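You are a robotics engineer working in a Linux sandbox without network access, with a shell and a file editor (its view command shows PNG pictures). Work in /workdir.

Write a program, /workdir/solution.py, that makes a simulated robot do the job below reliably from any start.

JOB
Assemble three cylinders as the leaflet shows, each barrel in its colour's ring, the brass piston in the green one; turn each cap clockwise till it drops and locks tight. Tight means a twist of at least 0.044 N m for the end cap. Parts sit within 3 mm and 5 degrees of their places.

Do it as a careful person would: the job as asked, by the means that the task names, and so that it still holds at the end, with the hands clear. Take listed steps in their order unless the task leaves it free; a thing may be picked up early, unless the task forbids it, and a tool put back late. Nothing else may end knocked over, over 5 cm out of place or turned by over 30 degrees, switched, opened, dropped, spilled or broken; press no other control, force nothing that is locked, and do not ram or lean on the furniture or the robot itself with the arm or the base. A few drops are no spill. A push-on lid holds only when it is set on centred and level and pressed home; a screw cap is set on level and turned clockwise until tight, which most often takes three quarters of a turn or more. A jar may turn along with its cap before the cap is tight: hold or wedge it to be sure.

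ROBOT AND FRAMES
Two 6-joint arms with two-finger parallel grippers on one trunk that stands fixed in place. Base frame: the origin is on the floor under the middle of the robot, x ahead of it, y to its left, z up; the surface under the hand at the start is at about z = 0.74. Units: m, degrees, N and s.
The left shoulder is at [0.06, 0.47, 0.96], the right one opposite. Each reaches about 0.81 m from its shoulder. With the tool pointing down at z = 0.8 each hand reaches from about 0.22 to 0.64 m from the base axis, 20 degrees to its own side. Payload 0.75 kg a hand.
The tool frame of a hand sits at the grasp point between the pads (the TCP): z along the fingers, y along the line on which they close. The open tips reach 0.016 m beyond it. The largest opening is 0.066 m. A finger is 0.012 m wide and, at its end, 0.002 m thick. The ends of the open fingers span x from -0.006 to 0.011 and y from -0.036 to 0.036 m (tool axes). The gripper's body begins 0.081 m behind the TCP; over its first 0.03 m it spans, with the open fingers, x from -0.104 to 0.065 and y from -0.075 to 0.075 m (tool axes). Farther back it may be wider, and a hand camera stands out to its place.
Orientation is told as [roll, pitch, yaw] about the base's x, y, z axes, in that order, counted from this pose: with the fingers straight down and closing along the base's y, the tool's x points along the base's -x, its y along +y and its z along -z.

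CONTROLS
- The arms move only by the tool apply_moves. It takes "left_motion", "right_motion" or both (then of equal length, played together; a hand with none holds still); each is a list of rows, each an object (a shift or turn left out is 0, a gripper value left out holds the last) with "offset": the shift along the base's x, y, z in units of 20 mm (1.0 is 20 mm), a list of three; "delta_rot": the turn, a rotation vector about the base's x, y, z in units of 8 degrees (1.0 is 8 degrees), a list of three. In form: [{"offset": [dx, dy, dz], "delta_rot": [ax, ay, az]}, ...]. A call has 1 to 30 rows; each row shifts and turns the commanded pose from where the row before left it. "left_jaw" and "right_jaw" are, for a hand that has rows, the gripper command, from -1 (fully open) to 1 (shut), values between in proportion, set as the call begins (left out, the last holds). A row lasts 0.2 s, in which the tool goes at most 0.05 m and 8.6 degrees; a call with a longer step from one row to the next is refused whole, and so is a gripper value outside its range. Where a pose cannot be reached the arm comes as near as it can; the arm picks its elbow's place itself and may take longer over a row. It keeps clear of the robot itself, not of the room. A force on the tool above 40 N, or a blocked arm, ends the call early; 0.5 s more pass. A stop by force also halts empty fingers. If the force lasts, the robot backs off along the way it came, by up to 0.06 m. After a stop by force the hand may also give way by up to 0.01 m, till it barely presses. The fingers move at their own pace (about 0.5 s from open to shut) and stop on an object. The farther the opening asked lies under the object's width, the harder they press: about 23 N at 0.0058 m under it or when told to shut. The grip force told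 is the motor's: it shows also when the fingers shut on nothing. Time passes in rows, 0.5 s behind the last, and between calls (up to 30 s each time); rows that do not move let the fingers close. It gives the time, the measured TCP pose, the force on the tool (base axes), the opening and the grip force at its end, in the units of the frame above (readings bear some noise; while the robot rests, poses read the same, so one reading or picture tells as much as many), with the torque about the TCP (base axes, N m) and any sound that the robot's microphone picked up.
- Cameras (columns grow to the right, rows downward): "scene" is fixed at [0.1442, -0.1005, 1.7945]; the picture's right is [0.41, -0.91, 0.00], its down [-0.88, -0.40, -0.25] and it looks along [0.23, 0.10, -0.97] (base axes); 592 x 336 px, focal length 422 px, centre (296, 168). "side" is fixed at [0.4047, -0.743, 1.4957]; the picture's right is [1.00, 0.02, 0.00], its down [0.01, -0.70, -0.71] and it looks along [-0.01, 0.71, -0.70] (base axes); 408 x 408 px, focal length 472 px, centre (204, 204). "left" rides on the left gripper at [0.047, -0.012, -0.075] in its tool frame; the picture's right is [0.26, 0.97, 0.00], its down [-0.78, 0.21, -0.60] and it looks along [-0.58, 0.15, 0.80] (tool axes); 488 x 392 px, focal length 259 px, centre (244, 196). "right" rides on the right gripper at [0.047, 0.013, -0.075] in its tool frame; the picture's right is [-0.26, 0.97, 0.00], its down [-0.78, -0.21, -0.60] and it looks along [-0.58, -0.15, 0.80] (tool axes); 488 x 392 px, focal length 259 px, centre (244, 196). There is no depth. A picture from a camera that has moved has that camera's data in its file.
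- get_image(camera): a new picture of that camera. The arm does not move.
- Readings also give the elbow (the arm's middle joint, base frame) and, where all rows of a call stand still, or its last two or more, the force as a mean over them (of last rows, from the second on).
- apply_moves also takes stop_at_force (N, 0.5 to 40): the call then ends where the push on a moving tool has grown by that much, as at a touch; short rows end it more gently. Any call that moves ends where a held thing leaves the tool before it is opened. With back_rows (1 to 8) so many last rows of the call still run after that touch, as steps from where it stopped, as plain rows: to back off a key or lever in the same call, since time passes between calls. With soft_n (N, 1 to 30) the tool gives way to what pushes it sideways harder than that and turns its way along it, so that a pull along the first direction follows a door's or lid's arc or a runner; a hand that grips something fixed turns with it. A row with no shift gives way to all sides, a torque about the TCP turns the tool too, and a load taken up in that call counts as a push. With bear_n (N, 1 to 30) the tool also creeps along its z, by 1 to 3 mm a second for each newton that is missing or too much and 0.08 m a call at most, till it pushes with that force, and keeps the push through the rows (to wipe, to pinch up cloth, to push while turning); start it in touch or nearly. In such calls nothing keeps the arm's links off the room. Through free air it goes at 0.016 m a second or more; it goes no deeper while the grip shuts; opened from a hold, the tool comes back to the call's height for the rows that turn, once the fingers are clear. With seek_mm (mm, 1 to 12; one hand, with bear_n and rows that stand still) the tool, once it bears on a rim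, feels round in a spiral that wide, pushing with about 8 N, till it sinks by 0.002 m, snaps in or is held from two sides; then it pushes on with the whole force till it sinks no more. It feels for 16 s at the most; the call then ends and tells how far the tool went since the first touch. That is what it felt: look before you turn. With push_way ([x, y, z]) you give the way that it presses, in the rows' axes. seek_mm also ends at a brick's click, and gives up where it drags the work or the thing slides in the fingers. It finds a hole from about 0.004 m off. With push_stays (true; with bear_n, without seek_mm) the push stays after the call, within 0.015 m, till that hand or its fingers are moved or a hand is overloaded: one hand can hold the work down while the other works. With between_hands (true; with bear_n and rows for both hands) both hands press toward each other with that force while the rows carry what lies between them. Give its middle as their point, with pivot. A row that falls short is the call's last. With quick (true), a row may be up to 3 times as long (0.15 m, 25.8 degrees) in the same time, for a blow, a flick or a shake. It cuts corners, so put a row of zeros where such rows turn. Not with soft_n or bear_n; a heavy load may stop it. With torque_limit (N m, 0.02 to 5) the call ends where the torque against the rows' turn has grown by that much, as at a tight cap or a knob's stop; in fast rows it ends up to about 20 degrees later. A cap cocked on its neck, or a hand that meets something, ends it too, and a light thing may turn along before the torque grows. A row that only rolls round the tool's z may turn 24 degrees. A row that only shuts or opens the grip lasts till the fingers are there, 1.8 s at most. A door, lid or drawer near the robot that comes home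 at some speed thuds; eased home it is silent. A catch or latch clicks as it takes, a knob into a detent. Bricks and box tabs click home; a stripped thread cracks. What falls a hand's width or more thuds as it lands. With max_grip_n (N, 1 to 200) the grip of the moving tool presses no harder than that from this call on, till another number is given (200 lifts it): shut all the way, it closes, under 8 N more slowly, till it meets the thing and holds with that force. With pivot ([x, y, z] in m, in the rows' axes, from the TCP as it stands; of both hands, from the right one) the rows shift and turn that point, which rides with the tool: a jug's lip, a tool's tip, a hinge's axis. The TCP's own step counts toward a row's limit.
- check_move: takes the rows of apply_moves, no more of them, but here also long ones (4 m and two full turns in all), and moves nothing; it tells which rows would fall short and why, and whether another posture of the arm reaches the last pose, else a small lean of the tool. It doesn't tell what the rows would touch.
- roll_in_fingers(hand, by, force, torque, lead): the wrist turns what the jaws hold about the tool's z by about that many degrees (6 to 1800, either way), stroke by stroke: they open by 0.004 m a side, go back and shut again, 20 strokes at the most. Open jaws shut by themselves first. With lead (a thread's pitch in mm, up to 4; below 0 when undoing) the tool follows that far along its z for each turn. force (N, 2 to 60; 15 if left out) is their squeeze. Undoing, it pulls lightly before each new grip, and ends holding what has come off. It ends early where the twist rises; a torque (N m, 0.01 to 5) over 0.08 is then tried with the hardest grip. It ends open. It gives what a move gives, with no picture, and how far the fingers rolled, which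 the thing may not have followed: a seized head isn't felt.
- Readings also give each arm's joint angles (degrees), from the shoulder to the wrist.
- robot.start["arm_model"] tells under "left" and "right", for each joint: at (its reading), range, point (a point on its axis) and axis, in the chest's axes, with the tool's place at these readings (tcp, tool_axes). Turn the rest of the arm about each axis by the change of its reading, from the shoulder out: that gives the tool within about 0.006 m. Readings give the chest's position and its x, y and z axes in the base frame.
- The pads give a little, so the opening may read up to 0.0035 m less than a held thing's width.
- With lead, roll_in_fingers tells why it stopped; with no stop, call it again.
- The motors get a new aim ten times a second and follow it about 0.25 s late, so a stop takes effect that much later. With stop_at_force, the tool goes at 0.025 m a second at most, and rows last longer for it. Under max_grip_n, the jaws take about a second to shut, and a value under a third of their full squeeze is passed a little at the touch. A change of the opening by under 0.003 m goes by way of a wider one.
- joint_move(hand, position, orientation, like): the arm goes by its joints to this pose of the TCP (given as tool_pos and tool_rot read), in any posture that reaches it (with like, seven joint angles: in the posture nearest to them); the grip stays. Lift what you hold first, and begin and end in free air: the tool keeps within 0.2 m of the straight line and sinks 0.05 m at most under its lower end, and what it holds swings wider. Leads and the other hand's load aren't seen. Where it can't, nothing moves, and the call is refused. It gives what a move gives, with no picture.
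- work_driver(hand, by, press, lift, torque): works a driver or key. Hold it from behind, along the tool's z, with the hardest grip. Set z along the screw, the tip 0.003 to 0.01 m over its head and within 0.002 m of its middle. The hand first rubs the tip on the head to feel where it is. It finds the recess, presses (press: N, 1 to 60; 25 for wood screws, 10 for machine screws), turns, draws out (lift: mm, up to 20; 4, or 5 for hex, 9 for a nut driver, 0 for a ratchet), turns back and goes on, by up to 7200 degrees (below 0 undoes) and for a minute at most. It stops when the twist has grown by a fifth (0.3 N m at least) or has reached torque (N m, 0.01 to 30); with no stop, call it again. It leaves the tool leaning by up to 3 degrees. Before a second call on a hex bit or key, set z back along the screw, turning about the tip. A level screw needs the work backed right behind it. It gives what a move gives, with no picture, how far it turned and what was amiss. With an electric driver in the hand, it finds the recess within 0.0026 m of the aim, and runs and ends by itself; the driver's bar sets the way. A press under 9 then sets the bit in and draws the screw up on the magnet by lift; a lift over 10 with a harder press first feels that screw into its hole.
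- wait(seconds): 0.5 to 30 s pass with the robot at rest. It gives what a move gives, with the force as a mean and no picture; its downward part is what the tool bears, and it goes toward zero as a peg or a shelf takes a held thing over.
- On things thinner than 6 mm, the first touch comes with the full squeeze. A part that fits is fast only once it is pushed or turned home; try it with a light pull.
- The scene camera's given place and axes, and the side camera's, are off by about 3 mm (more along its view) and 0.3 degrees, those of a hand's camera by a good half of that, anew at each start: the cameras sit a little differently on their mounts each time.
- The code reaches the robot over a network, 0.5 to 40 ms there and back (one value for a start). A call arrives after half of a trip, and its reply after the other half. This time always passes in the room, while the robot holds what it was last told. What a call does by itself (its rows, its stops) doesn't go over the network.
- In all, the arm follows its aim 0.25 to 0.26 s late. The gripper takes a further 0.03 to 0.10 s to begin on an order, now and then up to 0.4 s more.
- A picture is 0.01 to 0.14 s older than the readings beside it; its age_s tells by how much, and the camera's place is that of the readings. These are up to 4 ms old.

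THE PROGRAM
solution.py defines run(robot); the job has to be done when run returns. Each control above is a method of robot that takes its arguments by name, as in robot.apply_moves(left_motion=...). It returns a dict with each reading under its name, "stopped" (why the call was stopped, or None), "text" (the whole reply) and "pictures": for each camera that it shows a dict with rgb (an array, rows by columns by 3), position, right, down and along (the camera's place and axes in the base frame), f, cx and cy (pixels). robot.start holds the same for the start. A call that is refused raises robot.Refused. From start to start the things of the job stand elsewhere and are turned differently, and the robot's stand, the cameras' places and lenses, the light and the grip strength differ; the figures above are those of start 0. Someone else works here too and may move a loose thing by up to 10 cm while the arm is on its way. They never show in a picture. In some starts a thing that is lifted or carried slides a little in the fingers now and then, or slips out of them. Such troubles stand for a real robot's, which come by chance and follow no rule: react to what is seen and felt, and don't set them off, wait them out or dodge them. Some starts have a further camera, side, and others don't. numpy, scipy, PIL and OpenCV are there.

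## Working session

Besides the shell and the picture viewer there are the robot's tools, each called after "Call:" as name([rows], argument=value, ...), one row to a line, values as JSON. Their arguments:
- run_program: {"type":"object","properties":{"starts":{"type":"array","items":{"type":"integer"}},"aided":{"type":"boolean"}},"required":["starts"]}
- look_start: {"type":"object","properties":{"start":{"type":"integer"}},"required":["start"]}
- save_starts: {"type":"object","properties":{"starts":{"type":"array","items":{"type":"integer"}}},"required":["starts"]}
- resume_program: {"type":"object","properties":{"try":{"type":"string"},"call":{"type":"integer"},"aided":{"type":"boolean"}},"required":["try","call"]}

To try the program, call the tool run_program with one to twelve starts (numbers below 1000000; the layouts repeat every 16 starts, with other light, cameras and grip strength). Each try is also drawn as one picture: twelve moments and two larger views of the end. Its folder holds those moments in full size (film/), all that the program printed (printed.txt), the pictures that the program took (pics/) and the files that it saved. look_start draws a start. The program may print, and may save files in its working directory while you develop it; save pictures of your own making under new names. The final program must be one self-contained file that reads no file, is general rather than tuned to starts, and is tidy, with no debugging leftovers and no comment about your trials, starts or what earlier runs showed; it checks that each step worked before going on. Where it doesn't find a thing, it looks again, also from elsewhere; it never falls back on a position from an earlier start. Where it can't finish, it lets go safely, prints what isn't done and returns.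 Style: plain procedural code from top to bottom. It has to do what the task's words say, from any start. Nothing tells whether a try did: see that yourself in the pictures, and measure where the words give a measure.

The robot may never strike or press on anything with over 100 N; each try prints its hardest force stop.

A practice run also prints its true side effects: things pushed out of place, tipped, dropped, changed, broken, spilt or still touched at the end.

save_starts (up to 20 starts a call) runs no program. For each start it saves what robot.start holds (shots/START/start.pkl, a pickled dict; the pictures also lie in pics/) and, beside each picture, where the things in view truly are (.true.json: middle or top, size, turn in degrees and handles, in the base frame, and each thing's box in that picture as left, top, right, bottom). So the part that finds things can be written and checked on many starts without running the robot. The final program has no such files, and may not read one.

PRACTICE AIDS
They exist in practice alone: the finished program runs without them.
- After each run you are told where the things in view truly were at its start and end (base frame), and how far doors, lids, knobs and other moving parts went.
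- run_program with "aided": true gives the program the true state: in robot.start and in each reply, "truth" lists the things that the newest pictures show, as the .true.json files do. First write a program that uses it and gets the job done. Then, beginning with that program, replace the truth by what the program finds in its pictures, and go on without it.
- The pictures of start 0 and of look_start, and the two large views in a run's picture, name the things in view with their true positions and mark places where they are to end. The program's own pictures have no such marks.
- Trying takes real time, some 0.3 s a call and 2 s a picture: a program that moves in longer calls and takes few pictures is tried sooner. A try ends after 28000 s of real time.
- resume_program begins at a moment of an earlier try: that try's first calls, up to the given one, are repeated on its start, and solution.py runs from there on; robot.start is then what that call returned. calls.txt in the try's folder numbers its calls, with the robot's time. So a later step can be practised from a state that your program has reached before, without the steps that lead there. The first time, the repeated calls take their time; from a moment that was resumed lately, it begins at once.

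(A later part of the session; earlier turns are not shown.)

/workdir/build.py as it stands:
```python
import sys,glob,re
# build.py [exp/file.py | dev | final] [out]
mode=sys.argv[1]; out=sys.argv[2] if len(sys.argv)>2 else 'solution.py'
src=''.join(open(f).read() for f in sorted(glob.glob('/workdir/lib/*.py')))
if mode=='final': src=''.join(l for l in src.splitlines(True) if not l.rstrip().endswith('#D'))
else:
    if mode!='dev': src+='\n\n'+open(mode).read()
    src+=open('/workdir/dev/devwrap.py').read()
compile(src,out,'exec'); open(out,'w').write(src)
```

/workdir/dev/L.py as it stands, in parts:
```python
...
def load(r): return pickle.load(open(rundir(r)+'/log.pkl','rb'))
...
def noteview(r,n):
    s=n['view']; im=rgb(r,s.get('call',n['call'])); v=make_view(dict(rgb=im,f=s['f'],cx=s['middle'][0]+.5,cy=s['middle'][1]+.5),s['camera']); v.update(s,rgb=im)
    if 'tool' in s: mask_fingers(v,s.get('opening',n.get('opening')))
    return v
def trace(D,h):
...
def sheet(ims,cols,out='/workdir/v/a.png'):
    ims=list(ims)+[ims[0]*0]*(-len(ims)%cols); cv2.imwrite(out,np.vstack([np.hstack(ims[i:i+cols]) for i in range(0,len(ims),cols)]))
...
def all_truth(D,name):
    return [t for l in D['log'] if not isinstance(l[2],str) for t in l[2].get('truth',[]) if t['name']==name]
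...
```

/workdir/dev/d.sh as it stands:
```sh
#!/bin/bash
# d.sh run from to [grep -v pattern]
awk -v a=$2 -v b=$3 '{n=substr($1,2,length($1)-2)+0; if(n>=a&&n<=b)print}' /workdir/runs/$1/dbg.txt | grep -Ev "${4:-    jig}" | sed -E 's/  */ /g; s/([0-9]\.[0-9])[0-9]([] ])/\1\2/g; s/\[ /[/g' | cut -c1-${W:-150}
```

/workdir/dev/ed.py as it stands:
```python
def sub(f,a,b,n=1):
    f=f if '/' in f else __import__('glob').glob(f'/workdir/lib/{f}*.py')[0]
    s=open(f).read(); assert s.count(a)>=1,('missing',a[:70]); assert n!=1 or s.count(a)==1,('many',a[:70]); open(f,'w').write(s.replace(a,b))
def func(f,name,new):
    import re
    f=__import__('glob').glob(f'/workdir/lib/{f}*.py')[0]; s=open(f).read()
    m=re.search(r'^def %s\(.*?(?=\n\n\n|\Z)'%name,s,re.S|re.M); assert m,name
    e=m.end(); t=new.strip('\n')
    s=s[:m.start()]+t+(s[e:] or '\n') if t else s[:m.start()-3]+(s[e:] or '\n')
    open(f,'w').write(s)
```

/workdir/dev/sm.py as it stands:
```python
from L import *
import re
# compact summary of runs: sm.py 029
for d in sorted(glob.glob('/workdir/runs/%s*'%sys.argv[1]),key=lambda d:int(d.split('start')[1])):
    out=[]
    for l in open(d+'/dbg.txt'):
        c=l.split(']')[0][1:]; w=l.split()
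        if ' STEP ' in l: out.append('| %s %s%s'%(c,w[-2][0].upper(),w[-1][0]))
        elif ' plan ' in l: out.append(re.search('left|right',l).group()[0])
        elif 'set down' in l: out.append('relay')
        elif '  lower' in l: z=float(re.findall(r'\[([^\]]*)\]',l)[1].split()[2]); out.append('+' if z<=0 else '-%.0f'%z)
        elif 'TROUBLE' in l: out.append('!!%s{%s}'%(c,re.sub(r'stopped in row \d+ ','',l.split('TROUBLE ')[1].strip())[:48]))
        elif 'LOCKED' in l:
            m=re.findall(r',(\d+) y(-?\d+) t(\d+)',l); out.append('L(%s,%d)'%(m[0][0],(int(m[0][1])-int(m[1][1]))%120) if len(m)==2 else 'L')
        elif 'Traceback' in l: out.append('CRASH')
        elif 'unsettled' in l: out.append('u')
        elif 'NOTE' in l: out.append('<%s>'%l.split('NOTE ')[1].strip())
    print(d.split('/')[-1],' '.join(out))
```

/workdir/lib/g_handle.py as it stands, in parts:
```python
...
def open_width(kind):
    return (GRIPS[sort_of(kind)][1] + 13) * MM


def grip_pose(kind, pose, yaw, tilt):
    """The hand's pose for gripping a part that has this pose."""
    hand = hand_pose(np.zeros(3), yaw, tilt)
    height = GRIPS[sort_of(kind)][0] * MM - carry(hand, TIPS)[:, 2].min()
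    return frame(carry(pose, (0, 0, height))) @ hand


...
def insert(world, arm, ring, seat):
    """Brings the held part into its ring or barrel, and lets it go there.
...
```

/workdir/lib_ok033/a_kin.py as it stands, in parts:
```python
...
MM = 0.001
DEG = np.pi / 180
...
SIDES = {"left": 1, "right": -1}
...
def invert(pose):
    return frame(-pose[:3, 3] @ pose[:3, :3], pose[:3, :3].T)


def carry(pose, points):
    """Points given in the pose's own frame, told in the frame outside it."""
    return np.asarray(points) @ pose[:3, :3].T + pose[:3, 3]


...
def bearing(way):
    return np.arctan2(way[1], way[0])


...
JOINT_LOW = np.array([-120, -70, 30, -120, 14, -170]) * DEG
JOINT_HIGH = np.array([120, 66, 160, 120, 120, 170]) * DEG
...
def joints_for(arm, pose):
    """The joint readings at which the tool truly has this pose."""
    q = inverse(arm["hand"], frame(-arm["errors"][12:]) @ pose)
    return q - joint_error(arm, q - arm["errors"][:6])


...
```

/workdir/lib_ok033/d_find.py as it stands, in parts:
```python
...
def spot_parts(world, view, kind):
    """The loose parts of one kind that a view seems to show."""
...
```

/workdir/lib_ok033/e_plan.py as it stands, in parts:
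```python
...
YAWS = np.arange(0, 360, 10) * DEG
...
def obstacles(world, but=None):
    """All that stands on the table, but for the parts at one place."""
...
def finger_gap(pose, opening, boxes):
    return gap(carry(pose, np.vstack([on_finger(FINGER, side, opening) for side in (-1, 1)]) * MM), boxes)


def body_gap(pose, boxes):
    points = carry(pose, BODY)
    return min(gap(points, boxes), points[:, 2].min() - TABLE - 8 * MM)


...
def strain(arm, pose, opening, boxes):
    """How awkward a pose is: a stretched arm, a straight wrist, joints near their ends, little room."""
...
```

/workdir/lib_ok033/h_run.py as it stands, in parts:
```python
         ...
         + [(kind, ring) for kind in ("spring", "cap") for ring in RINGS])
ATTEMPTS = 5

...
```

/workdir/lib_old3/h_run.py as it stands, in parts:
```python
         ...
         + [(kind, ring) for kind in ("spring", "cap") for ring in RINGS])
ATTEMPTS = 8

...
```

View /workdir/v/a.png

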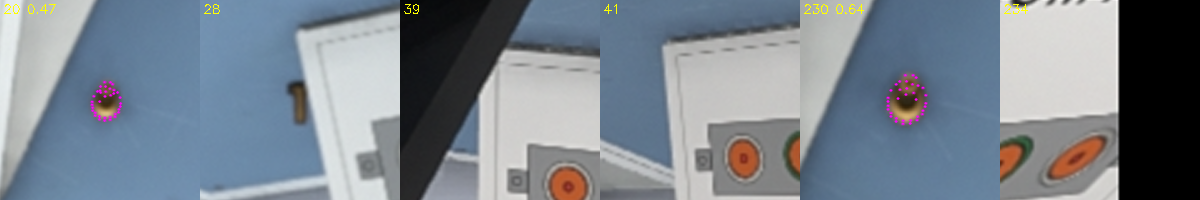

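```bash
cd /workdir/dev; cat > /tmp/e.py <<'EOF'
from ed import *
sub('h','ATTEMPTS = 5','ATTEMPTS = 8')
EOF
python3 -c "import sys; sys.path.insert(0,'.'); exec(open('/tmp/e.py').read())"; cd ..; python3 build.py dev
```

```text
(no output)
```

Call:
run_program(starts=[0,1,2,5,6,12,13,14,15], aided=true)

```text
start 0: the program ran to its end; ended at 920 s after 679 calls; force stops 0; side effects: none; picture: runs/034_start0/film.png
truly, at the start (base frame, m): wide-bore barrel middle [0.414, 0.263, 0.752], turned 66.0 degrees; large piston middle [0.331, -0.089, 0.751], turned -131.0 degrees; coil spring middle [0.522, -0.215, 0.748], turned 28.0 degrees; narrow-bore barrel middle [0.373, 0.155, 0.752], turned 6.0 degrees; small piston middle [0.389, -0.115, 0.751], turned -68.0 degrees; coil spring middle [0.65, -0.359, 0.748], turned 99.0 degrees; wide-bore barrel middle [0.388, 0.06, 0.752], turned 67.0 degrees; large piston middle [0.544, -0.128, 0.751], turned 85.0 degrees; coil spring middle [0.563, -0.186, 0.748], turned -47.0 degrees; end cap middle [0.398, -0.223, 0.764], turned -102.0 degrees; end cap middle [0.386, -0.28, 0.764], turned -67.0 degrees; end cap middle [0.374, -0.337, 0.764], turned -32.0 degrees; red tape gun middle [0.459, 0.419, 0.769], turned 10.0 degrees; cap stand middle [0.386, -0.28, 0.752], turned -102.0 degrees
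truly, at the end (base frame, m): wide-bore barrel middle [0.47, 0.0, 0.766], turned 79.0 degrees; large piston middle [0.47, 0.0, 0.767], turned 1.0 degrees; coil spring middle [0.47, -0.079, 0.769], turned -96.0 degrees; narrow-bore barrel middle [0.47, -0.08, 0.766], turned -10.0 degrees; small piston middle [0.47, -0.079, 0.767], turned 106.0 degrees; coil spring middle [0.472, -0.16, 0.769], turned 2.0 degrees; wide-bore barrel middle [0.469, -0.16, 0.766], turned -89.0 degrees; large piston middle [0.47, -0.16, 0.767], turned -45.0 degrees; coil spring middle [0.47, 0.001, 0.769], turned -136.0 degrees; end cap middle [0.47, -0.08, 0.779], turned 107.0 degrees; end cap middle [0.47, 0.0, 0.779], turned -45.0 degrees; end cap middle [0.469, -0.16, 0.779], turned 153.0 degrees; red tape gun middle [0.459, 0.419, 0.769], turned 10.0 degrees; black lead middle [0.378, -0.575, 0.743]; cap stand middle [0.385, -0.281, 0.752], turned -102.0 degrees; black plug middle [0.505, -0.551, 0.746], turned -90.0 degrees
truly, parts that move: brown carton right wall turns from 90 (shut) to 0 (open) degrees: 2 at the start, 2 to 2 on the way, 2 at the end; brown carton back bottom flap turns from 90 (shut) to 0 (open) degrees: 0 at the start, 0 to 0 on the way, 0 at the end; brown carton back wall turns from 90 (shut) to 0 (open) degrees: 178 at the start, 178 to 178 on the way, 178 at the end; brown carton right bottom flap turns from 90 (shut) to 0 (open) degrees: -0 at the start, -0 to -0 on the way, -0 at the end
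calls 679 real 533 cpu 51

start 1: the program ran to its end; ended at 471 s after 295 calls; force stops 0; side effects: none; picture: runs/034_start1/film.png
truly, at the start (base frame, m): wide-bore barrel middle [0.451, -0.089, 0.752], turned -165.0 degrees; large piston middle [0.382, -0.148, 0.751], turned 88.0 degrees; coil spring middle [0.585, 0.034, 0.748], turned -6.0 degrees; narrow-bore barrel middle [0.381, 0.039, 0.752], turned -120.0 degrees; small piston middle [0.734, -0.235, 0.751], turned 76.0 degrees; coil spring middle [0.5, -0.217, 0.75], turned -150.0 degrees; wide-bore barrel middle [0.42, 0.206, 0.752], turned 21.0 degrees; large piston middle [0.439, 0.032, 0.751], turned 10.0 degrees; coil spring middle [0.363, -0.276, 0.748], turned -123.0 degrees; end cap middle [0.433, -0.232, 0.764], turned -91.0 degrees; end cap middle [0.432, -0.29, 0.764], turned -56.0 degrees; end cap middle [0.431, -0.348, 0.764], turned -21.0 degrees; cap stand middle [0.432, -0.29, 0.752], turned -91.0 degrees; small parts tray middle [0.57, -0.325, 0.744], turned -90.0 degrees; black plug middle [0.555, -0.551, 0.746], turned -90.0 degrees; black lead middle [0.428, -0.575, 0.743]
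truly, at the end (base frame, m): wide-bore barrel middle [0.52, 0.0, 0.766], turned -96.0 degrees; large piston middle [0.382, -0.148, 0.751], turned 88.0 degrees; coil spring middle [0.585, 0.034, 0.748], turned -6.0 degrees; narrow-bore barrel middle [0.52, -0.08, 0.766], turned -139.0 degrees; small piston middle [0.734, -0.235, 0.751], turned 76.0 degrees; coil spring middle [0.5, -0.217, 0.75], turned -150.0 degrees; wide-bore barrel middle [0.52, -0.16, 0.766], turned -117.0 degrees; large piston middle [0.52, 0.001, 0.767], turned 26.0 degrees; coil spring middle [0.363, -0.276, 0.748], turned -123.0 degrees; end cap middle [0.433, -0.232, 0.764], turned -91.0 degrees; end cap middle [0.432, -0.29, 0.764], turned -56.0 degrees; end cap middle [0.431, -0.348, 0.764], turned -21.0 degrees; red tape gun middle [0.509, 0.419, 0.769], turned 10.0 degrees; black lead middle [0.428, -0.575, 0.743]; cap stand middle [0.432, -0.29, 0.752], turned -91.0 degrees; black plug middle [0.555, -0.551, 0.746], turned -90.0 degrees
truly, parts that move: brown carton right bottom flap turns from 90 (shut) to 0 (open) degrees: -0 at the start, -0 to -0 on the way, -0 at the end; brown carton back bottom flap turns from 90 (shut) to 0 (open) degrees: 0 at the start, 0 to 0 on the way, 0 at the end; brown carton right wall turns from 90 (shut) to 0 (open) degrees: 2 at the start, 2 to 2 on the way, 2 at the end
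Stopped: the brass piston for the green ring could not be fitted
Not done: the brass piston for the green ring
Not done: the red piston for the white ring
Not done: the spring for the yellow ring
Not done: the spring for the green ring
Not done: the spring for the white ring
Not done: the cap for the yellow ring
Not done: the cap for the green ring
Not done: the cap for the white ring
calls 295 real 272 cpu 36

start 2: the program ran to its end; ended at 1007 s after 718 calls; force stops 0; side effects: none; picture: runs/034_start2/film.png
truly, at the start (base frame, m): wide-bore barrel middle [0.375, 0.156, 0.752], turned 2.0 degrees; large piston middle [0.595, -0.12, 0.751], turned -62.0 degrees; narrow-bore barrel middle [0.383, -0.021, 0.752], turned 120.0 degrees; small piston middle [0.563, -0.043, 0.751], turned 163.0 degrees; coil spring middle [0.645, -0.236, 0.748], turned 140.0 degrees; wide-bore barrel middle [0.536, 0.131, 0.752], turned 111.0 degrees; large piston middle [0.591, 0.092, 0.751], turned -151.0 degrees; coil spring middle [0.325, -0.093, 0.748], turned 35.0 degrees; end cap middle [0.43, -0.177, 0.764], turned -96.0 degrees; end cap middle [0.424, -0.235, 0.764], turned -61.0 degrees; end cap middle [0.419, -0.293, 0.764], turned -26.0 degrees; cap stand middle [0.424, -0.235, 0.752], turned -96.0 degrees; small parts tray middle [0.52, -0.225, 0.744], turned -90.0 degrees
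truly, at the end (base frame, m): wide-bore barrel middle [0.47, 0.1, 0.766], turned -46.0 degrees; large piston middle [0.47, -0.059, 0.767], turned -161.0 degrees; coil spring middle [0.47, -0.058, 0.769], turned -9.0 degrees; narrow-bore barrel middle [0.47, 0.02, 0.766], turned 18.0 degrees; small piston middle [0.47, 0.019, 0.767], turned 88.0 degrees; coil spring middle [0.471, 0.02, 0.769], turned 63.0 degrees; wide-bore barrel middle [0.47, -0.06, 0.766], turned -78.0 degrees; large piston middle [0.47, 0.1, 0.767], turned 61.0 degrees; coil spring middle [0.47, 0.1, 0.769], turned -80.0 degrees; end cap middle [0.47, 0.02, 0.779], turned -97.0 degrees; end cap middle [0.47, 0.1, 0.779], turned 67.0 degrees; end cap middle [0.47, -0.06, 0.779], turned 45.0 degrees; black lead middle [0.378, -0.475, 0.743]; red tape gun middle [0.459, 0.519, 0.769], turned 10.0 degrees; black plug middle [0.505, -0.451, 0.746], turned -90.0 degrees; black plug middle [0.505, -0.499, 0.746], turned -90.0 degrees
truly, parts that move: brown carton right wall turns from 90 (shut) to 0 (open) degrees: 2 at the start, 2 to 2 on the way, 2 at the end
calls 718 real 575 cpu 51

start 5: the program ran to its end; ended at 999 s after 725 calls; force stops 0; side effects: none; picture: runs/034_start5/film.png
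truly, at the start (base frame, m): wide-bore barrel middle [0.343, 0.224, 0.752], turned -179.0 degrees; large piston middle [0.312, 0.042, 0.751], turned -76.0 degrees; coil spring middle [0.258, 0.035, 0.748], turned -170.0 degrees; narrow-bore barrel middle [0.268, -0.063, 0.752], turned 143.0 degrees; small piston middle [0.349, -0.025, 0.751], turned 125.0 degrees; coil spring middle [0.247, -0.256, 0.748], turned 125.0 degrees; wide-bore barrel middle [0.288, 0.156, 0.752], turned 125.0 degrees; large piston middle [0.467, 0.199, 0.751], turned -134.0 degrees; coil spring middle [0.296, -0.28, 0.748], turned -106.0 degrees; end cap middle [0.377, -0.173, 0.764], turned -101.0 degrees; end cap middle [0.366, -0.23, 0.764], turned -66.0 degrees; end cap middle [0.355, -0.287, 0.764], turned -31.0 degrees; cap stand middle [0.366, -0.23, 0.752], turned -101.0 degrees; small parts tray middle [0.47, -0.225, 0.744], turned -90.0 degrees
truly, at the end (base frame, m): wide-bore barrel middle [0.42, 0.1, 0.766], turned 174.0 degrees; large piston middle [0.42, -0.06, 0.767], turned 142.0 degrees; coil spring middle [0.42, 0.102, 0.769], turned 92.0 degrees; narrow-bore barrel middle [0.42, 0.02, 0.766], turned 128.0 degrees; small piston middle [0.42, 0.021, 0.767], turned -5.0 degrees; coil spring middle [0.42, 0.021, 0.769], turned -116.0 degrees; wide-bore barrel middle [0.42, -0.061, 0.766], turned 141.0 degrees; large piston middle [0.42, 0.101, 0.767], turned 59.0 degrees; coil spring middle [0.42, -0.061, 0.769], turned 56.0 degrees; end cap middle [0.42, 0.1, 0.779], turned 178.0 degrees; end cap middle [0.42, 0.02, 0.779], turned -112.0 degrees; end cap middle [0.42, -0.061, 0.779], turned 138.0 degrees; red tape gun middle [0.409, 0.519, 0.769], turned 10.0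 degrees; black lead middle [0.328, -0.475, 0.743]; black plug middle [0.455, -0.451, 0.746], turned -90.0 degrees; black plug middle [0.455, -0.499, 0.746], turned -90.0 degrees
truly, parts that move: brown carton right wall turns from 90 (shut) to 0 (open) degrees: 2 at the start, 2 to 2 on the way, 2 at the end
calls 725 real 597 cpu 54

start 6: the program ran to its end; ended at 938 s after 692 calls; force stops 0; side effects: none; picture: runs/034_start6/film.png
truly, at the start (base frame, m): wide-bore barrel middle [0.586, -0.059, 0.752], turned 178.0 degrees; large piston middle [0.525, -0.108, 0.751], turned 75.0 degrees; coil spring middle [0.41, 0.045, 0.748], turned 141.0 degrees; narrow-bore barrel middle [0.308, -0.073, 0.752], turned -87.0 degrees; small piston middle [0.387, -0.298, 0.751], turned 52.0 degrees; coil spring middle [0.418, -0.175, 0.748], turned 9.0 degrees; wide-bore barrel middle [0.351, 0.045, 0.752], turned -71.0 degrees; large piston middle [0.723, -0.351, 0.751], turned -25.0 degrees; end cap middle [0.324, -0.173, 0.764], turned -101.0 degrees; end cap middle [0.313, -0.23, 0.764], turned -66.0 degrees; end cap middle [0.302, -0.287, 0.764], turned -31.0 degrees; small parts tray middle [0.52, -0.325, 0.744], turned -90.0 degrees; cap stand middle [0.313, -0.23, 0.752], turned -101.0 degrees; black plug middle [0.505, -0.551, 0.746], turned -90.0 degrees; black lead middle [0.378, -0.575, 0.743]; black plug middle [0.505, -0.599, 0.746], turned -90.0 degrees
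truly, at the end (base frame, m): wide-bore barrel middle [0.47, 0.0, 0.766], turned 103.0 degrees; large piston middle [0.47, 0.0, 0.767], turned -9.0 degrees; coil spring middle [0.469, -0.081, 0.769], turned 14.0 degrees; narrow-bore barrel middle [0.47, -0.08, 0.766], turned 25.0 degrees; small piston middle [0.469, -0.08, 0.767], turned -135.0 degrees; wide-bore barrel middle [0.47, -0.16, 0.766], turned -135.0 degrees; large piston middle [0.47, -0.16, 0.767], turned -39.0 degrees; end cap middle [0.47, -0.16, 0.78], turned 150.0 degrees; end cap middle [0.47, -0.08, 0.779], turned -96.0 degrees; end cap middle [0.47, 0.0, 0.779], turned -17.0 degrees; red tape gun middle [0.459, 0.419, 0.769], turned 10.0 degrees; black lead middle [0.378, -0.575, 0.743]; black plug middle [0.505, -0.551, 0.746], turned -90.0 degrees; small parts tray middle [0.52, -0.325, 0.744], turned -90.0 degrees; black plug middle [0.505, -0.599, 0.746], turned -90.0 degrees; cap stand middle [0.312, -0.232, 0.752], turned -101.0 degrees
truly, parts that move: brown carton right wall turns from 90 (shut) to 0 (open) degrees: 2 at the start, 2 to 2 on the way, 2 at the end; brown carton right bottom flap turns from 90 (shut) to 0 (open) degrees: -0 at the start, -0 to -0 on the way, -0 at the end; brown carton back bottom flap turns from 90 (shut) to 0 (open) degrees: 0 at the start, 0 to 0 on the way, 0 at the end; brown carton back wall turns from 90 (shut) to 0 (open) degrees: 178 at the start, 178 to 178 on the way, 178 at the end; brown carton back top flap turns from 90 (shut) to 0 (open) degrees: 0 at the start, 0 to 0 on the way, 0 at the end
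calls 692 real 580 cpu 50

start 12: the program ran to its end; ended at 946 s after 700 calls; force stops 0; side effects: none; picture: runs/034_start12/film.png
truly, at the start (base frame, m): wide-bore barrel middle [0.269, 0.268, 0.752], turned 118.0 degrees; large piston middle [0.25, -0.283, 0.751], turned -1.0 degrees; coil spring middle [0.326, -0.095, 0.748], turned -52.0 degrees; narrow-bore barrel middle [0.285, 0.101, 0.752], turned 163.0 degrees; small piston middle [0.544, -0.081, 0.751], turned -173.0 degrees; wide-bore barrel middle [0.512, -0.026, 0.752], turned 76.0 degrees; large piston middle [0.498, -0.14, 0.751], turned -143.0 degrees; coil spring middle [0.319, -0.138, 0.748], turned -176.0 degrees; end cap middle [0.334, -0.205, 0.764], turned -84.0 degrees; end cap middle [0.34, -0.262, 0.764], turned -49.0 degrees; end cap middle [0.346, -0.32, 0.764], turned -14.0 degrees; cap stand middle [0.34, -0.262, 0.752], turned -84.0 degrees; small parts tray middle [0.47, -0.275, 0.744], turned -90.0 degrees; red tape gun middle [0.409, 0.469, 0.769], turned 10.0 degrees
truly, at the end (base frame, m): wide-bore barrel middle [0.42, 0.05, 0.766], turned 83.0 degrees; large piston middle [0.419, 0.05, 0.767], turned 130.0 degrees; coil spring middle [0.42, -0.03, 0.769], turned 174.0 degrees; narrow-bore barrel middle [0.42, -0.031, 0.766], turned 169.0 degrees; small piston middle [0.42, -0.03, 0.767], turned 68.0 degrees; wide-bore barrel middle [0.42, -0.11, 0.766], turned 26.0 degrees; large piston middle [0.419, -0.11, 0.767], turned 161.0 degrees; coil spring middle [0.418, 0.05, 0.769], turned -56.0 degrees; end cap middle [0.42, -0.031, 0.779], turned -67.0 degrees; end cap middle [0.417, -0.1, 0.783], turned -155.0 degrees; end cap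 middle [0.42, 0.05, 0.779], turned 77.0 degrees; red tape gun middle [0.409, 0.469, 0.769], turned 10.0 degrees; black lead middle [0.328, -0.525, 0.743]; black plug middle [0.455, -0.501, 0.746], turned -90.0 degrees; black plug middle [0.455, -0.549, 0.746], turned -90.0 degrees; cap stand middle [0.34, -0.263, 0.752], turned -84.0 degrees
truly, parts that move: brown carton back wall turns from 90 (shut) to 0 (open) degrees: 178 at the start, 178 to 178 on the way, 178 at the end; brown carton back bottom flap turns from 90 (shut) to 0 (open) degrees: 0 at the start, 0 to 0 on the way, 0 at the end; brown carton right wall turns from 90 (shut) to 0 (open) degrees: 2 at the start, 2 to 2 on the way, 2 at the end
calls 700 real 568 cpu 52

start 13: the program ran to its end; ended at 609 s after 434 calls; force stops 0; side effects: none; picture: runs/034_start13/film.png
truly, at the start (base frame, m): wide-bore barrel middle [0.36, 0.049, 0.752], turned 174.0 degrees; large piston middle [0.419, -0.09, 0.751], turned -153.0 degrees; coil spring middle [0.334, -0.228, 0.748], turned 120.0 degrees; narrow-bore barrel middle [0.556, 0.323, 0.752], turned 10.0 degrees; small piston middle [0.573, -0.01, 0.751], turned 113.0 degrees; coil spring middle [0.698, -0.237, 0.748], turned 75.0 degrees; wide-bore barrel middle [0.332, -0.114, 0.752], turned -168.0 degrees; large piston middle [0.545, -0.055, 0.751], turned 132.0 degrees; coil spring middle [0.607, -0.07, 0.748], turned -156.0 degrees; end cap middle [0.4, -0.221, 0.764], turned -93.0 degrees; end cap middle [0.398, -0.279, 0.764], turned -58.0 degrees; end cap middle [0.395, -0.337, 0.764], turned -23.0 degrees; cap stand middle [0.398, -0.279, 0.752], turned -93.0 degrees; small parts tray middle [0.52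, -0.275, 0.744], turned -90.0 degrees
truly, at the end (base frame, m): wide-bore barrel middle [0.47, 0.05, 0.766], turned -176.0 degrees; large piston middle [0.469, -0.111, 0.767], turned -160.0 degrees; coil spring middle [0.471, 0.05, 0.769], turned -77.0 degrees; narrow-bore barrel middle [0.47, -0.03, 0.766], turned 60.0 degrees; small piston middle [0.469, -0.031, 0.767], turned 100.0 degrees; coil spring middle [0.47, -0.03, 0.769], turned 109.0 degrees; wide-bore barrel middle [0.47, -0.11, 0.766], turned -109.0 degrees; large piston middle [0.47, 0.05, 0.767], turned 126.0 degrees; coil spring middle [0.626, -0.005, 0.748], turned -157.0 degrees; end cap middle [0.4, -0.221, 0.764], turned -93.0 degrees; end cap middle [0.398, -0.279, 0.764], turned -58.0 degrees; end cap middle [0.395, -0.337, 0.764], turned -23.0 degrees; red tape gun middle [0.459, 0.469, 0.769], turned 10.0 degrees; black lead middle [0.378, -0.525, 0.743]; black plug middle [0.505, -0.501, 0.746], turned -90.0 degrees; cap stand middle [0.398, -0.279, 0.752], turned -93.0 degrees
truly, parts that move: brown carton back bottom flap turns from 90 (shut) to 0 (open) degrees: 0 at the start, 0 to 0 on the way, 0 at the end; brown carton right bottom flap turns from 90 (shut) to 0 (open) degrees: -0 at the start, -0 to -0 on the way, -0 at the end
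Stopped: the spring for the white ring could not be fitted
Not done: the spring for the white ring
Not done: the cap for the yellow ring
Not done: the cap for the green ring
Not done: the cap for the white ring
calls 434 real 379 cpu 48

start 14: the program ran to its end; ended at 912 s after 655 calls; force stops 0; side effects: none; picture: runs/034_start14/film.png
truly, at the start (base frame, m): wide-bore barrel middle [0.477, 0.202, 0.752], turned 64.0 degrees; large piston middle [0.28, 0.051, 0.751], turned 146.0 degrees; coil spring middle [0.303, -0.291, 0.748], turned 162.0 degrees; narrow-bore barrel middle [0.491, 0.126, 0.752], turned -34.0 degrees; small piston middle [0.604, -0.254, 0.751], turned -156.0 degrees; coil spring middle [0.284, -0.002, 0.748], turned -43.0 degrees; wide-bore barrel middle [0.345, 0.023, 0.752], turned 33.0 degrees; large piston middle [0.471, -0.067, 0.751], turned 82.0 degrees; coil spring middle [0.581, -0.315, 0.748], turned -4.0 degrees; end cap middle [0.362, -0.127, 0.764], turned -121.0 degrees; end cap middle [0.332, -0.177, 0.764], turned -86.0 degrees; end cap middle [0.303, -0.227, 0.764], turned -51.0 degrees; cap stand middle [0.332, -0.177, 0.752], turned -121.0 degrees; red tape gun middle [0.409, 0.519, 0.769], turned 10.0 degrees; small parts tray middle [0.47, -0.225, 0.744], turned -90.0 degrees; leaflet middle [0.667, -0.011, 0.873], turned -94.0 degrees
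truly, at the end (base frame, m): wide-bore barrel middle [0.42, 0.1, 0.766], turned -100.0 degrees; large piston middle [0.42, 0.1, 0.767], turned 22.0 degrees; coil spring middle [0.42, 0.019, 0.769], turned 147.0 degrees; narrow-bore barrel middle [0.42, 0.02, 0.766], turned 177.0 degrees; small piston middle [0.42, 0.02, 0.767], turned 112.0 degrees; wide-bore barrel middle [0.42, -0.06, 0.766], turned -118.0 degrees; large piston middle [0.421, -0.059, 0.767], turned -31.0 degrees; coil spring middle [0.421, -0.058, 0.769], turned -101.0 degrees; end cap middle [0.42, 0.1, 0.779], turned 141.0 degrees; end cap middle [0.42, -0.06, 0.779], turned 128.0 degrees; end cap middle [0.42, 0.02, 0.779], turned -66.0 degrees; red tape gun middle [0.409, 0.519, 0.769], turned 10.0 degrees; black lead middle [0.328, -0.475, 0.743]; black plug middle [0.455, -0.451, 0.746], turned -90.0 degrees; black plug middle [0.455, -0.499, 0.746], turned -90.0 degrees; blue plug middle [0.455, -0.601, 0.746], turned -90.0 degrees
truly, parts that move: brown carton right wall turns from 90 (shut) to 0 (open) degrees: 2 at the start, 2 to 2 on the way, 2 at the end
calls 655 real 543 cpu 53

start 15: the program ran to its end; ended at 911 s after 672 calls; force stops 0; side effects: none; picture: runs/034_start15/film.png
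truly, at the start (base frame, m): wide-bore barrel middle [0.57, 0.069, 0.752], turned -6.0 degrees; large piston middle [0.38, -0.104, 0.751], turned 11.0 degrees; coil spring middle [0.571, -0.153, 0.748], turned -126.0 degrees; narrow-bore barrel middle [0.41, -0.166, 0.752], turned -135.0 degrees; small piston middle [0.612, -0.396, 0.751], turned -16.0 degrees; coil spring middle [0.352, -0.037, 0.748], turned 47.0 degrees; wide-bore barrel middle [0.416, 0.126, 0.752], turned 161.0 degrees; large piston middle [0.394, 0.027, 0.751], turned -177.0 degrees; coil spring middle [0.286, -0.142, 0.748], turned 44.0 degrees; end cap middle [0.403, -0.28, 0.764], turned -88.0 degrees; end cap middle [0.405, -0.338, 0.764], turned -53.0 degrees; end cap middle [0.407, -0.396, 0.764], turned -18.0 degrees; cap stand middle [0.405, -0.338, 0.752], turned -88.0 degrees; small parts tray middle [0.52, -0.325, 0.744], turned -90.0 degrees; red tape gun middle [0.459, 0.419, 0.769], turned 10.0 degrees; black plug middle [0.505, -0.551, 0.746], turned -90.0 degrees
truly, at the end (base frame, m): wide-bore barrel middle [0.47, 0.0, 0.766], turned -114.0 degrees; large piston middle [0.471, 0.001, 0.767], turned 169.0 degrees; coil spring middle [0.47, -0.08, 0.769], turned 107.0 degrees; narrow-bore barrel middle [0.47, -0.079, 0.766], turned 24.0 degrees; small piston middle [0.47, -0.08, 0.767], turned -112.0 degrees; coil spring middle [0.469, -0.159, 0.769], turned -101.0 degrees; wide-bore barrel middle [0.47, -0.16, 0.766], turned 87.0 degrees; large piston middle [0.47, -0.16, 0.767], turned 28.0 degrees; coil spring middle [0.47, 0.0, 0.769], turned 168.0 degrees; end cap middle [0.47, 0.0, 0.779], turned 2.0 degrees; end cap middle [0.47, -0.16, 0.779], turned -147.0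 degrees; end cap middle [0.47, -0.079, 0.779], turned 26.0 degrees; red tape gun middle [0.459, 0.419, 0.769], turned 10.0 degrees; cap stand middle [0.405, -0.338, 0.752], turned -88.0 degrees; black lead middle [0.378, -0.575, 0.743]; black plug middle [0.505, -0.551, 0.746], turned -90.0 degrees
truly, parts that move: brown carton right wall turns from 90 (shut) to 0 (open) degrees: 2 at the start, 2 to 2 on the way, 2 at the end; brown carton right bottom flap turns from 90 (shut) to 0 (open) degrees: -0 at the start, -0 to -0 on the way, -0 at the end; brown carton back bottom flap turns from 90 (shut) to 0 (open) degrees: 0 at the start, 0 to 0 on the way, 0 at the end; brown carton back wall turns from 90 (shut) to 0 (open) degrees: 178 at the start, 178 to 178 on the way, 178 at the end
calls 672 real 550 cpu 50
```

```bash
cd /workdir/dev; python3 sm.py 034 | sed -E 's/\| [0-9]+ [BPS][ygw] [lr] \+ //g'; ./d.sh 034_start12 600 700
```

```text
034_start0 | 413 Cy r -1 | 456 Cy L(779,116) | 505 Cg r -2 | 539 Cg L(779,117) | 589 Cw r -2 | 625 Cw L(779,2)
034_start1 | 117 Bw l relay -8 | 234 Pg !!259{the brass piston is not where it was} | 259 Pg !!264{the brass piston is not where it was} | 264 Pg !!269{the brass piston is not where it was} | 269 Pg !!274{the brass piston is not where it was} | 274 Pg !!279{the brass piston is not where it was} | 279 Pg !!284{the brass piston is not where it was} | 284 Pg !!289{the brass piston is not where it was} | 289 Pg !!294{the brass piston is not where it was}
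034_start2 | 392 Cy r -2 | 446 Cy <n> L(779,113) | 510 Cg r u -3 | 562 Cg L(779,5) | 618 Cw r -2 | 663 Cw L(779,3)
034_start5 | 406 Cy r -0 | 456 Cy L(779,4) | 504 Cg r -1 | 547 Cg <n> L(779,0) | 619 Cw r -2 | 652 Cw u <n> L(779,117)
034_start6 | 87 Bg r u + | 412 Cy r -1 | 452 Cy L(779,0) | 500 Cg r -1 | 549 Cg L(779,119) | 595 Cw r -2 | 630 Cw <n> L(780,45)
034_start12 | 337 Sg l u + | 435 Cy r -1 | 476 Cy L(779,114) | 525 Cg r -1 | 571 Cg L(779,4) | 621 Cw r -1 | 650 Cw L(783,59)
034_start13 | 209 Pg r !!211{the brass piston is not where it was} | 394 Sw r !!398{the spring is not where it was} | 398 Sw !!403{the spring is not where it was} | 403 Sw !!408{the spring is not where it was} | 408 Sw !!413{the spring is not where it was} | 413 Sw !!418{the spring is not where it was} | 418 Sw !!423{the spring is not where it was} | 423 Sw !!428{the spring is not where it was} | 428 Sw !!433{the spring is not where it was}
034_start14 | 76 Bg l u + | 387 Cy l -1 | 423 Cy L(779,1) | 471 Cg r -2 | 512 Cg L(779,117) | 561 Cw r -2 | 603 Cw L(779,6)
034_start15 | 400 Cy r -2 | 442 Cy L(779,116) | 491 Cg r -1 | 529 Cg L(779,2) | 582 Cw r -2 | 624 Cw L(779,6)
[617] twist [0.1 0.1 0.0 0.1 0.1 0.0 0.0 0.1 0.0] [0.5 0.6 1.5] 20.6 T<cap 420,-30,779 y-67 t0> T<barrel 420,-30,766 y169 t0>
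[621] cap 0.7 [-0.6 0.0 0.5 -0.1 1.1 -0. ] T<cap 420,-31,779 y-67 t0> T<barrel 420,-31,766 y169 t0>
[621] LOCKED green T<cap 420,-31,779 y-67 t0> T<barrel 420,-31,766 y169 t0>
[621] STEP cap white
[623] examine cap 0.8 [0.0 -0.5 0.2] lean 0.3 T<cap 340,-262,764 y-49 t0>
[623] lug error 3.00
[623] plan cap [336.6 -255.8 760.1] right tilt 0.0 yaw 250.0 cost 2.6 True
[625] examine cap 0.8 [0.1 1.0 -0.4] lean 0.4 T<cap 340,-262,764 y-49 t0>
[627] examine cap 0.8 [-0.4 -0.1 0.5] lean 0.5 T<cap 340,-262,764 y-49 t0>
[628] at grip [-0.1 -0.4 0.1 -0.1 0.1 -0.2]
[629] closed 38.30
[631] slides [0.7 0.6 0.4 0.2]
[631] held 0.7 [-0.1 0.0 -0.3 -0.5 -0.5 -0. ] lean 1.0 T<cap 338,-264,794 y-49 t2>
[634] slides [0.7 0.6 0.5 0.3 ]
[634] held 0.7 [-0.1 0.0 0.0 -0.3 -0.8 -0. ] lean 1.0 T<cap 418,-113,800 y23 t2>
[634] axis 0.8 [-1.1 1.6 0.0]
[636] slides [0.7 0.7 0.5 0.3]
[636] held 0.7 [-0.2 -0.1 0.0 -0.8 0.2 -0.0] lean 1.1 T<cap 419,-110,792 y23 t2>
[636] axis 0.8 [-0.0 -0.6 0.1 ]
[645] lower 9 [-0.5 0.1 1.3] 1 T<cap 419,-109,782 y23 t2>
[650] SEATED cap white 0.4 [-1.4 0.4 0.3] T<cap 419,-109,782 y22 t4>
[650] STEP cap white
[652] cap 0.7 [-0.9 0.8 2. 3.2 2.4 0. ] T<cap 419,-109,782 y22 t4> T<barrel 420,-110,766 y97 t0>
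[652] stroke 1 0.0 200.0 0.00
[678] twist [0.1 0.1 0.1 0.2 0.1 0.0 0.2 0.2 -0.0] [0.4 1.9 1.6] 22.0 T<cap 419,-107,782 y-65 t4> T<barrel 419,-110,766 y43 t0>
[695] twist [0.1 0.0 0.0 0.0 0.0 0.1 0.0 0.0 0.1] [-1.9 5.4 2.9] 23.2 T<cap 416,-99,783 y-154 t1> T<barrel 419,-110,766 y26 t0>
[699] cap 0.3 [0.6 -3.9 -0.7 1.3 0.6 -0. ] T<cap 417,-100,783 y-155 t0> T<barrel 420,-110,766 y26 t0>
[699] LOCKED white T<cap 417,-100,783 y-155 t0> T<barrel 420,-110,766 y26 t0>
```

```bash
cd /workdir/dev; W=190 ./d.sh 034_start6 595 700 'jig|slides|examine'; grep -h twist ../runs/034_start6/dbg.txt | cut -c1-110; W=170 ./d.sh 034_start1 234 270; W=170 ./d.sh 034_start13 394 410
```

```text
[595] cap 0.7 [-0.3 0.2 0. 1.0 1.3 0. ] T<cap 470,-80,779 y-96 t0> T<barrel 470,-80,766 y25 t0>
[595] LOCKED green T<cap 470,-80,779 y-96 t0> T<barrel 470,-80,766 y25 t0>
[595] STEP cap white
[597] lug error 3.00
[597] plan cap [322.9 -176.9 759.1] right tilt 0.0 yaw 250.0 cost 4.6 True
[607] at grip [0.8 -0.2 -0.5 0.0 -0.0 -0.4]
[608] closed 38.40
[610] held 0.6 [-0.5 -0.0 -0.1 -0.3 -2.4 -0. ] lean 3.3 T<cap 322,-176,793 y-100 t2>
[613] held 0.7 [-0.3 -0.1 -0.3 -0.7 0.1 -0.0] lean 2.6 T<cap 467,-164,800 y-45 t3>
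[613] axis 0.7 [-1.5 2.1 -0.2]
[615] held 0.7 [-0.3 -0.1 -0.3 -0.7 0.3 -0.0] lean 0.2 T<cap 469,-160,790 y-45 t1>
[615] axis 0.8 [1.7 -0.7 0.1]
[625] lower 8 [-0.0 -0.1 2.0] 1 T<cap 471,-159,782 y-46 t2>
[630] SEATED cap white 0.5 [0.4 0.4 0.3] T<cap 471,-159,782 y-46 t4>
[630] STEP cap white
[632] cap 0.7 [1.2 1.3 2.1 2.8 -2.6 0. ] T<cap 471,-159,782 y-46 t4> T<barrel 470,-160,766 y-91 t0>
[632] stroke 1 0.0 330.0 0.00
[657] twist [0.0 0.1 0.1 0.0 0.1 0.1 0.1 -0.0 0.0] [1.6 3.4 2.1] 23.2 T<cap 471,-158,782 y-123 t4> T<barrel 469,-160,766 y-130 t0>
[677] twist [0.0 0.1 0.1 0.1 0.1 0.0 0.0 0.0 0.1] [0.4 3.4 2.9] 27.7 T<cap 471,-153,782 y149 t2> T<barrel 469,-160,766 y-135 t0>
[681] cap 0.7 [1.3 2.3 3.8 6.8 0.8 -0. ] T<cap 469,-157,782 y149 t6> T<barrel 469,-160,766 y-135 t0>
[686] NOTE n
[691] cap 0.8 [0.0 0.1 -0.0 -0.1 -0.0 0. ] T<cap 470,-160,780 y150 t0> T<barrel 470,-160,766 y-135 t0>
[691] LOCKED white T<cap 470,-160,780 y150 t0> T<barrel 470,-160,766 y-135 t0>
[480]   twist [ 0.01 -0.04  0.04 -0.01  0.09  0.08  0.12  0.12  0.12] [-0.93  0.68 -0.52] 20.30 T<cap 471,0,77
[496]   twist [0.06 0.06 0.15 0.13 0.12 0.13 0.12 0.12 0.12] [-0.86  0.3  -0.05] 19.50 T<cap 469,0,779 y-17 t0
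[575]   twist [ 0.07  0.05  0.05 -0.01  0.17  0.08  0.09  0.16  0.09] [-0.51  1.37  0.51] 24.40 T<cap 470,-80,
[591]   twist [0.08 0.17 0.12 0.15 0.16 0.08 0.15 0.16 0.17] [0.8  0.18 1.  ] 24.90 T<cap 470,-80,779 y-96 t0>
[657]   twist [ 0.02  0.12  0.1   0.07  0.12  0.15  0.18 -0.02  0.03] [1.64 3.43 2.16] 23.20 T<cap 471,-158,78
[677]   twist [0.08 0.1  0.19 0.15 0.12 0.09 0.07 0.07 0.14] [0.41 3.44 2.94] 27.70 T<cap 471,-153,782 y149 t2
[234] gap error -1.46
[234] STEP brass piston green
[259] TROUBLE the brass piston is not where it was
[259] STEP brass piston green
[264] TROUBLE the brass piston is not where it was
[264] STEP brass piston green
[269] TROUBLE the brass piston is not where it was
[269] STEP brass piston green
[394] gap error 0.27
[394] STEP spring white
[394] plan spring [601.8 -70.4 740. ] right tilt -34.0 yaw 240.0 cost 0.8 True
[396] examine spring 0.9 [1.0 10. -0. ] lean 0.1 T<spring 617,-36,748 y-157 t0>
[398] examine spring 0.0 [4.9 -2.8 0. ] lean 0.1 T<spring 626,-5,748 y-157 t0>
[398] TROUBLE the spring is not where it was
[398] STEP spring white
[403] TROUBLE the spring is not where it was
[403] STEP spring white
[408] TROUBLE the spring is not where it was
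[408] STEP spring white
```

```bash
cd /workdir/dev; cat > t37.py <<'EOF'
from L import *
ims=[]
for r,at,kind in (('034_start13',(.626,-.005,.74),'spring'),('034_start1',(.734,-.235,.74),'brass piston')):
    D=load(r); m=[n for n in D['notes'] if n['tag']=='mat'][0]; print('leaflet',m['leaflet'][:3,3]*1000,bearing(m['leaflet'][:,0])/DEG,[(t['centre'],t['yaw'],t['size']) for t in all_truth(D,'leaflet')][:1],'jig',m['jig'][:3,3]*1000)
    world=dict(jig=m['jig'],leaflet=m['leaflet'],fitted=[],loose=[],stand=[],arms=[dict(hand=h,errors=np.zeros(15),shunned=[]) for h in SIDES])
    for n in [n for n in D['notes'] if n['tag']=='search'][-2:]:
        v=noteview(r,n); ims.append(v['rgb'][:,:,::-1]); P=spot_parts(world,v,kind); print([(p['pose'][:3,3]*1000,round(p['score'],2)) for p in P[:3]])
    p=max(P,key=lambda p:p['score'])['pose']; print('in leaflet frame',carry(invert(m['leaflet']),p[:3,3])*1000)
    B=obstacles(world); res=[]
    for arm in world['arms']:
        for t in np.arange(-70,71,10):
            for y in YAWS:
                g=grip_pose(kind,p,y,t*DEG); q=joints_for(arm,g); sp=np.minimum(q-JOINT_LOW,JOINT_HIGH-q)/DEG
                if sp.min()>0: res.append((strain(arm,g,open_width(kind),B),arm['hand'],t,round(y/DEG),round(finger_gap(g,open_width(kind),B)/MM),round(body_gap(g,B)/MM),np.round(sp)))
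    for x in sorted(res,key=lambda x:x[0]-.01*x[4]-.01*x[5])[:6]: print(x)
sheet(ims,2)
EOF
python3 t37.py
```

```text
leaflet [750.37   8.29 740.  ] -2.482817112233567 [([0.754, 0.033, 0.873], -91.0, [0.42, 0.193, 0.265])] jig [463.37 -28.71 753.99]
[(array([621.04,  -4.94, 740.  ]), 0.92), (array([ 474.06, -164.62,  740.  ]), 0.49), (array([510.67,  13.03, 740.  ]), 0.37)]
[(array([620.6 ,  -4.88, 740.  ]), 0.91), (array([510.09,  11.39, 740.  ]), 0.33), (array([ 473.97, -164.76,  740.01]), 0.45)]
in leaflet frame [-129.08  -18.78    0.  ]
leaflet [750.51   5.45 740.  ] 0.5729577951308232 [([0.75, 0.006, 0.873], -89.0, [0.42, 0.193, 0.265])] jig [520.51 -80.55 753.99]
[(array([ 735.9 , -235.69,  740.  ]), np.float64(0.71)), (array([523.37, -10.65, 754.  ]), np.float64(0.28))]
[(array([ 736.14, -235.64,  740.  ]), np.float64(0.79)), (array([493.33,  11.08, 754.  ]), np.float64(0.35)), (array([528.37,  -8.24, 754.  ]), np.float64(0.28))]
in leaflet frame [ -16.77 -240.93   -0.  ]
(np.float64(7.285207248797856), 'right', np.int64(50), 40, 17, 13, array([107.,   0.,  19.,  70.,  13., 105.]))
(np.float64(12.418206897782229), 'right', np.int64(50), 30, 10, 9, array([104.,   3.,  25.,  80.,   3., 122.]))
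(np.float64(19.550263740592776), 'right', np.int64(60), 40, 17, 4, array([108.,   1.,  27.,  31.,  10.,  67.]))
(np.float64(33.01639278595243), 'right', np.int64(-50), 220, 17, -2, array([107.,   1.,  22.,  67.,  12.,  58.]))
(np.float64(33.51800929040844), 'right', np.int64(-50), 210, 13, -2, array([104.,   3.,  27.,  75.,   1.,  43.]))
(np.float64(57.842601899894156), 'right', np.int64(50), 10, -2, -3, array([ 98.,   3.,  25.,  84.,   1., 127.]))
```

View /workdir/v/a.png

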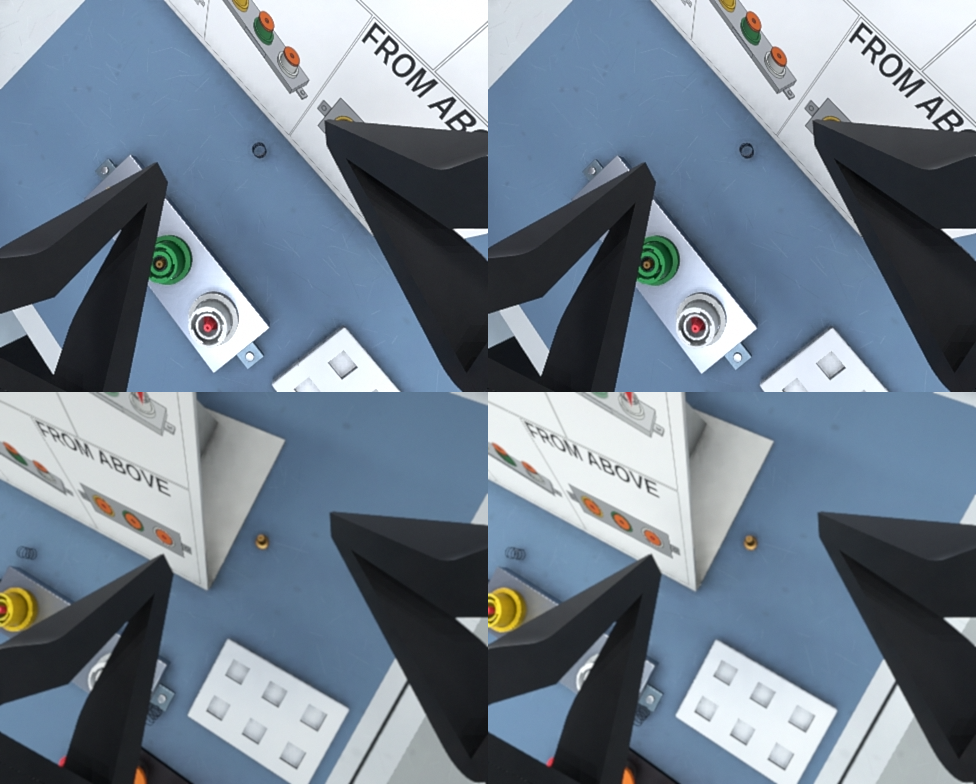

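```bash
cd /workdir/dev; python3 - <<'EOF'
from L import *
D=load('034_start13')
for h in ('left','right'):
    m=D['start']['arm_model'][h]
    for j in (m['joints'] if 'joints' in m else m): print(h,j)
# extremes reached in all runs
Q=[]
for d in glob.glob('/workdir/runs/03[34]*'):
    D=load(d)
    for h in SIDES:
        for t in trace(D,h): Q.append(np.r_[t['q'],t['c']])
Q=np.array(Q)/DEG; print(Q.min(0),Q.max(0))
EOF
grep -h "short" ../runs/*/dbg.txt | cut -c1-200 | head; cat layouts.py | head -30
```

```text
left at
left range
left point
left axis
left slides
left tcp
left tool_axes
right at
right range
right point
right axis
right slides
right tcp
right tool_axes
[ -70.27  -26.63   40.32  -55.06   25.3  -161.64  -70.16  -27.15   39.19  -54.96   25.28 -162.07] [ 66.85  65.02 140.93  58.08 103.52 160.96  66.83  65.06 140.81  58.28 104.07 161.18]
from L import *
import json
L={}
def add(k,t):
    if t['name'] in ('wide-bore barrel','narrow-bore barrel','large piston','small piston','coil spring','end cap') or True:
        l=L.setdefault(k,[])
        if not any(u['name']==t['name'] and length(np.array(u['centre'])-t['centre'])<.012 for u in l): l.append(t)
for r in sorted(glob.glob('../runs/020*')+glob.glob('../runs/019*')):
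    k=int(r.split('start')[1])%16
    for l in load(r)['log']:
        if not isinstance(l[2],str):
            for t in l[2].get('truth',[]): add(k,t)
for f in glob.glob('../shots/*/pics/*.true.json')+glob.glob('../shots/*/*.true.json'):
    k=int(f.split('/')[2])%16
    d=json.load(open(f)); d=d if isinstance(d,list) else d.get('things',d)
    for t in d: add(k,t)
pickle.dump(L,open('layouts.pkl','wb'))
if __name__=='__main__':
    for k in sorted(L):
        print(k,' | '.join(f"{t['name'].replace('-bore barrel','B').replace(' piston','P').replace('coil spring','S').replace('end cap','C')} {t['centre'][0]*100:.0f},{t['centre'][1]*100:.0f}" for t in sorted(L[k],key=lambda t:t['name']) if t['name'] not in('red tape gun','cap stand')))
```

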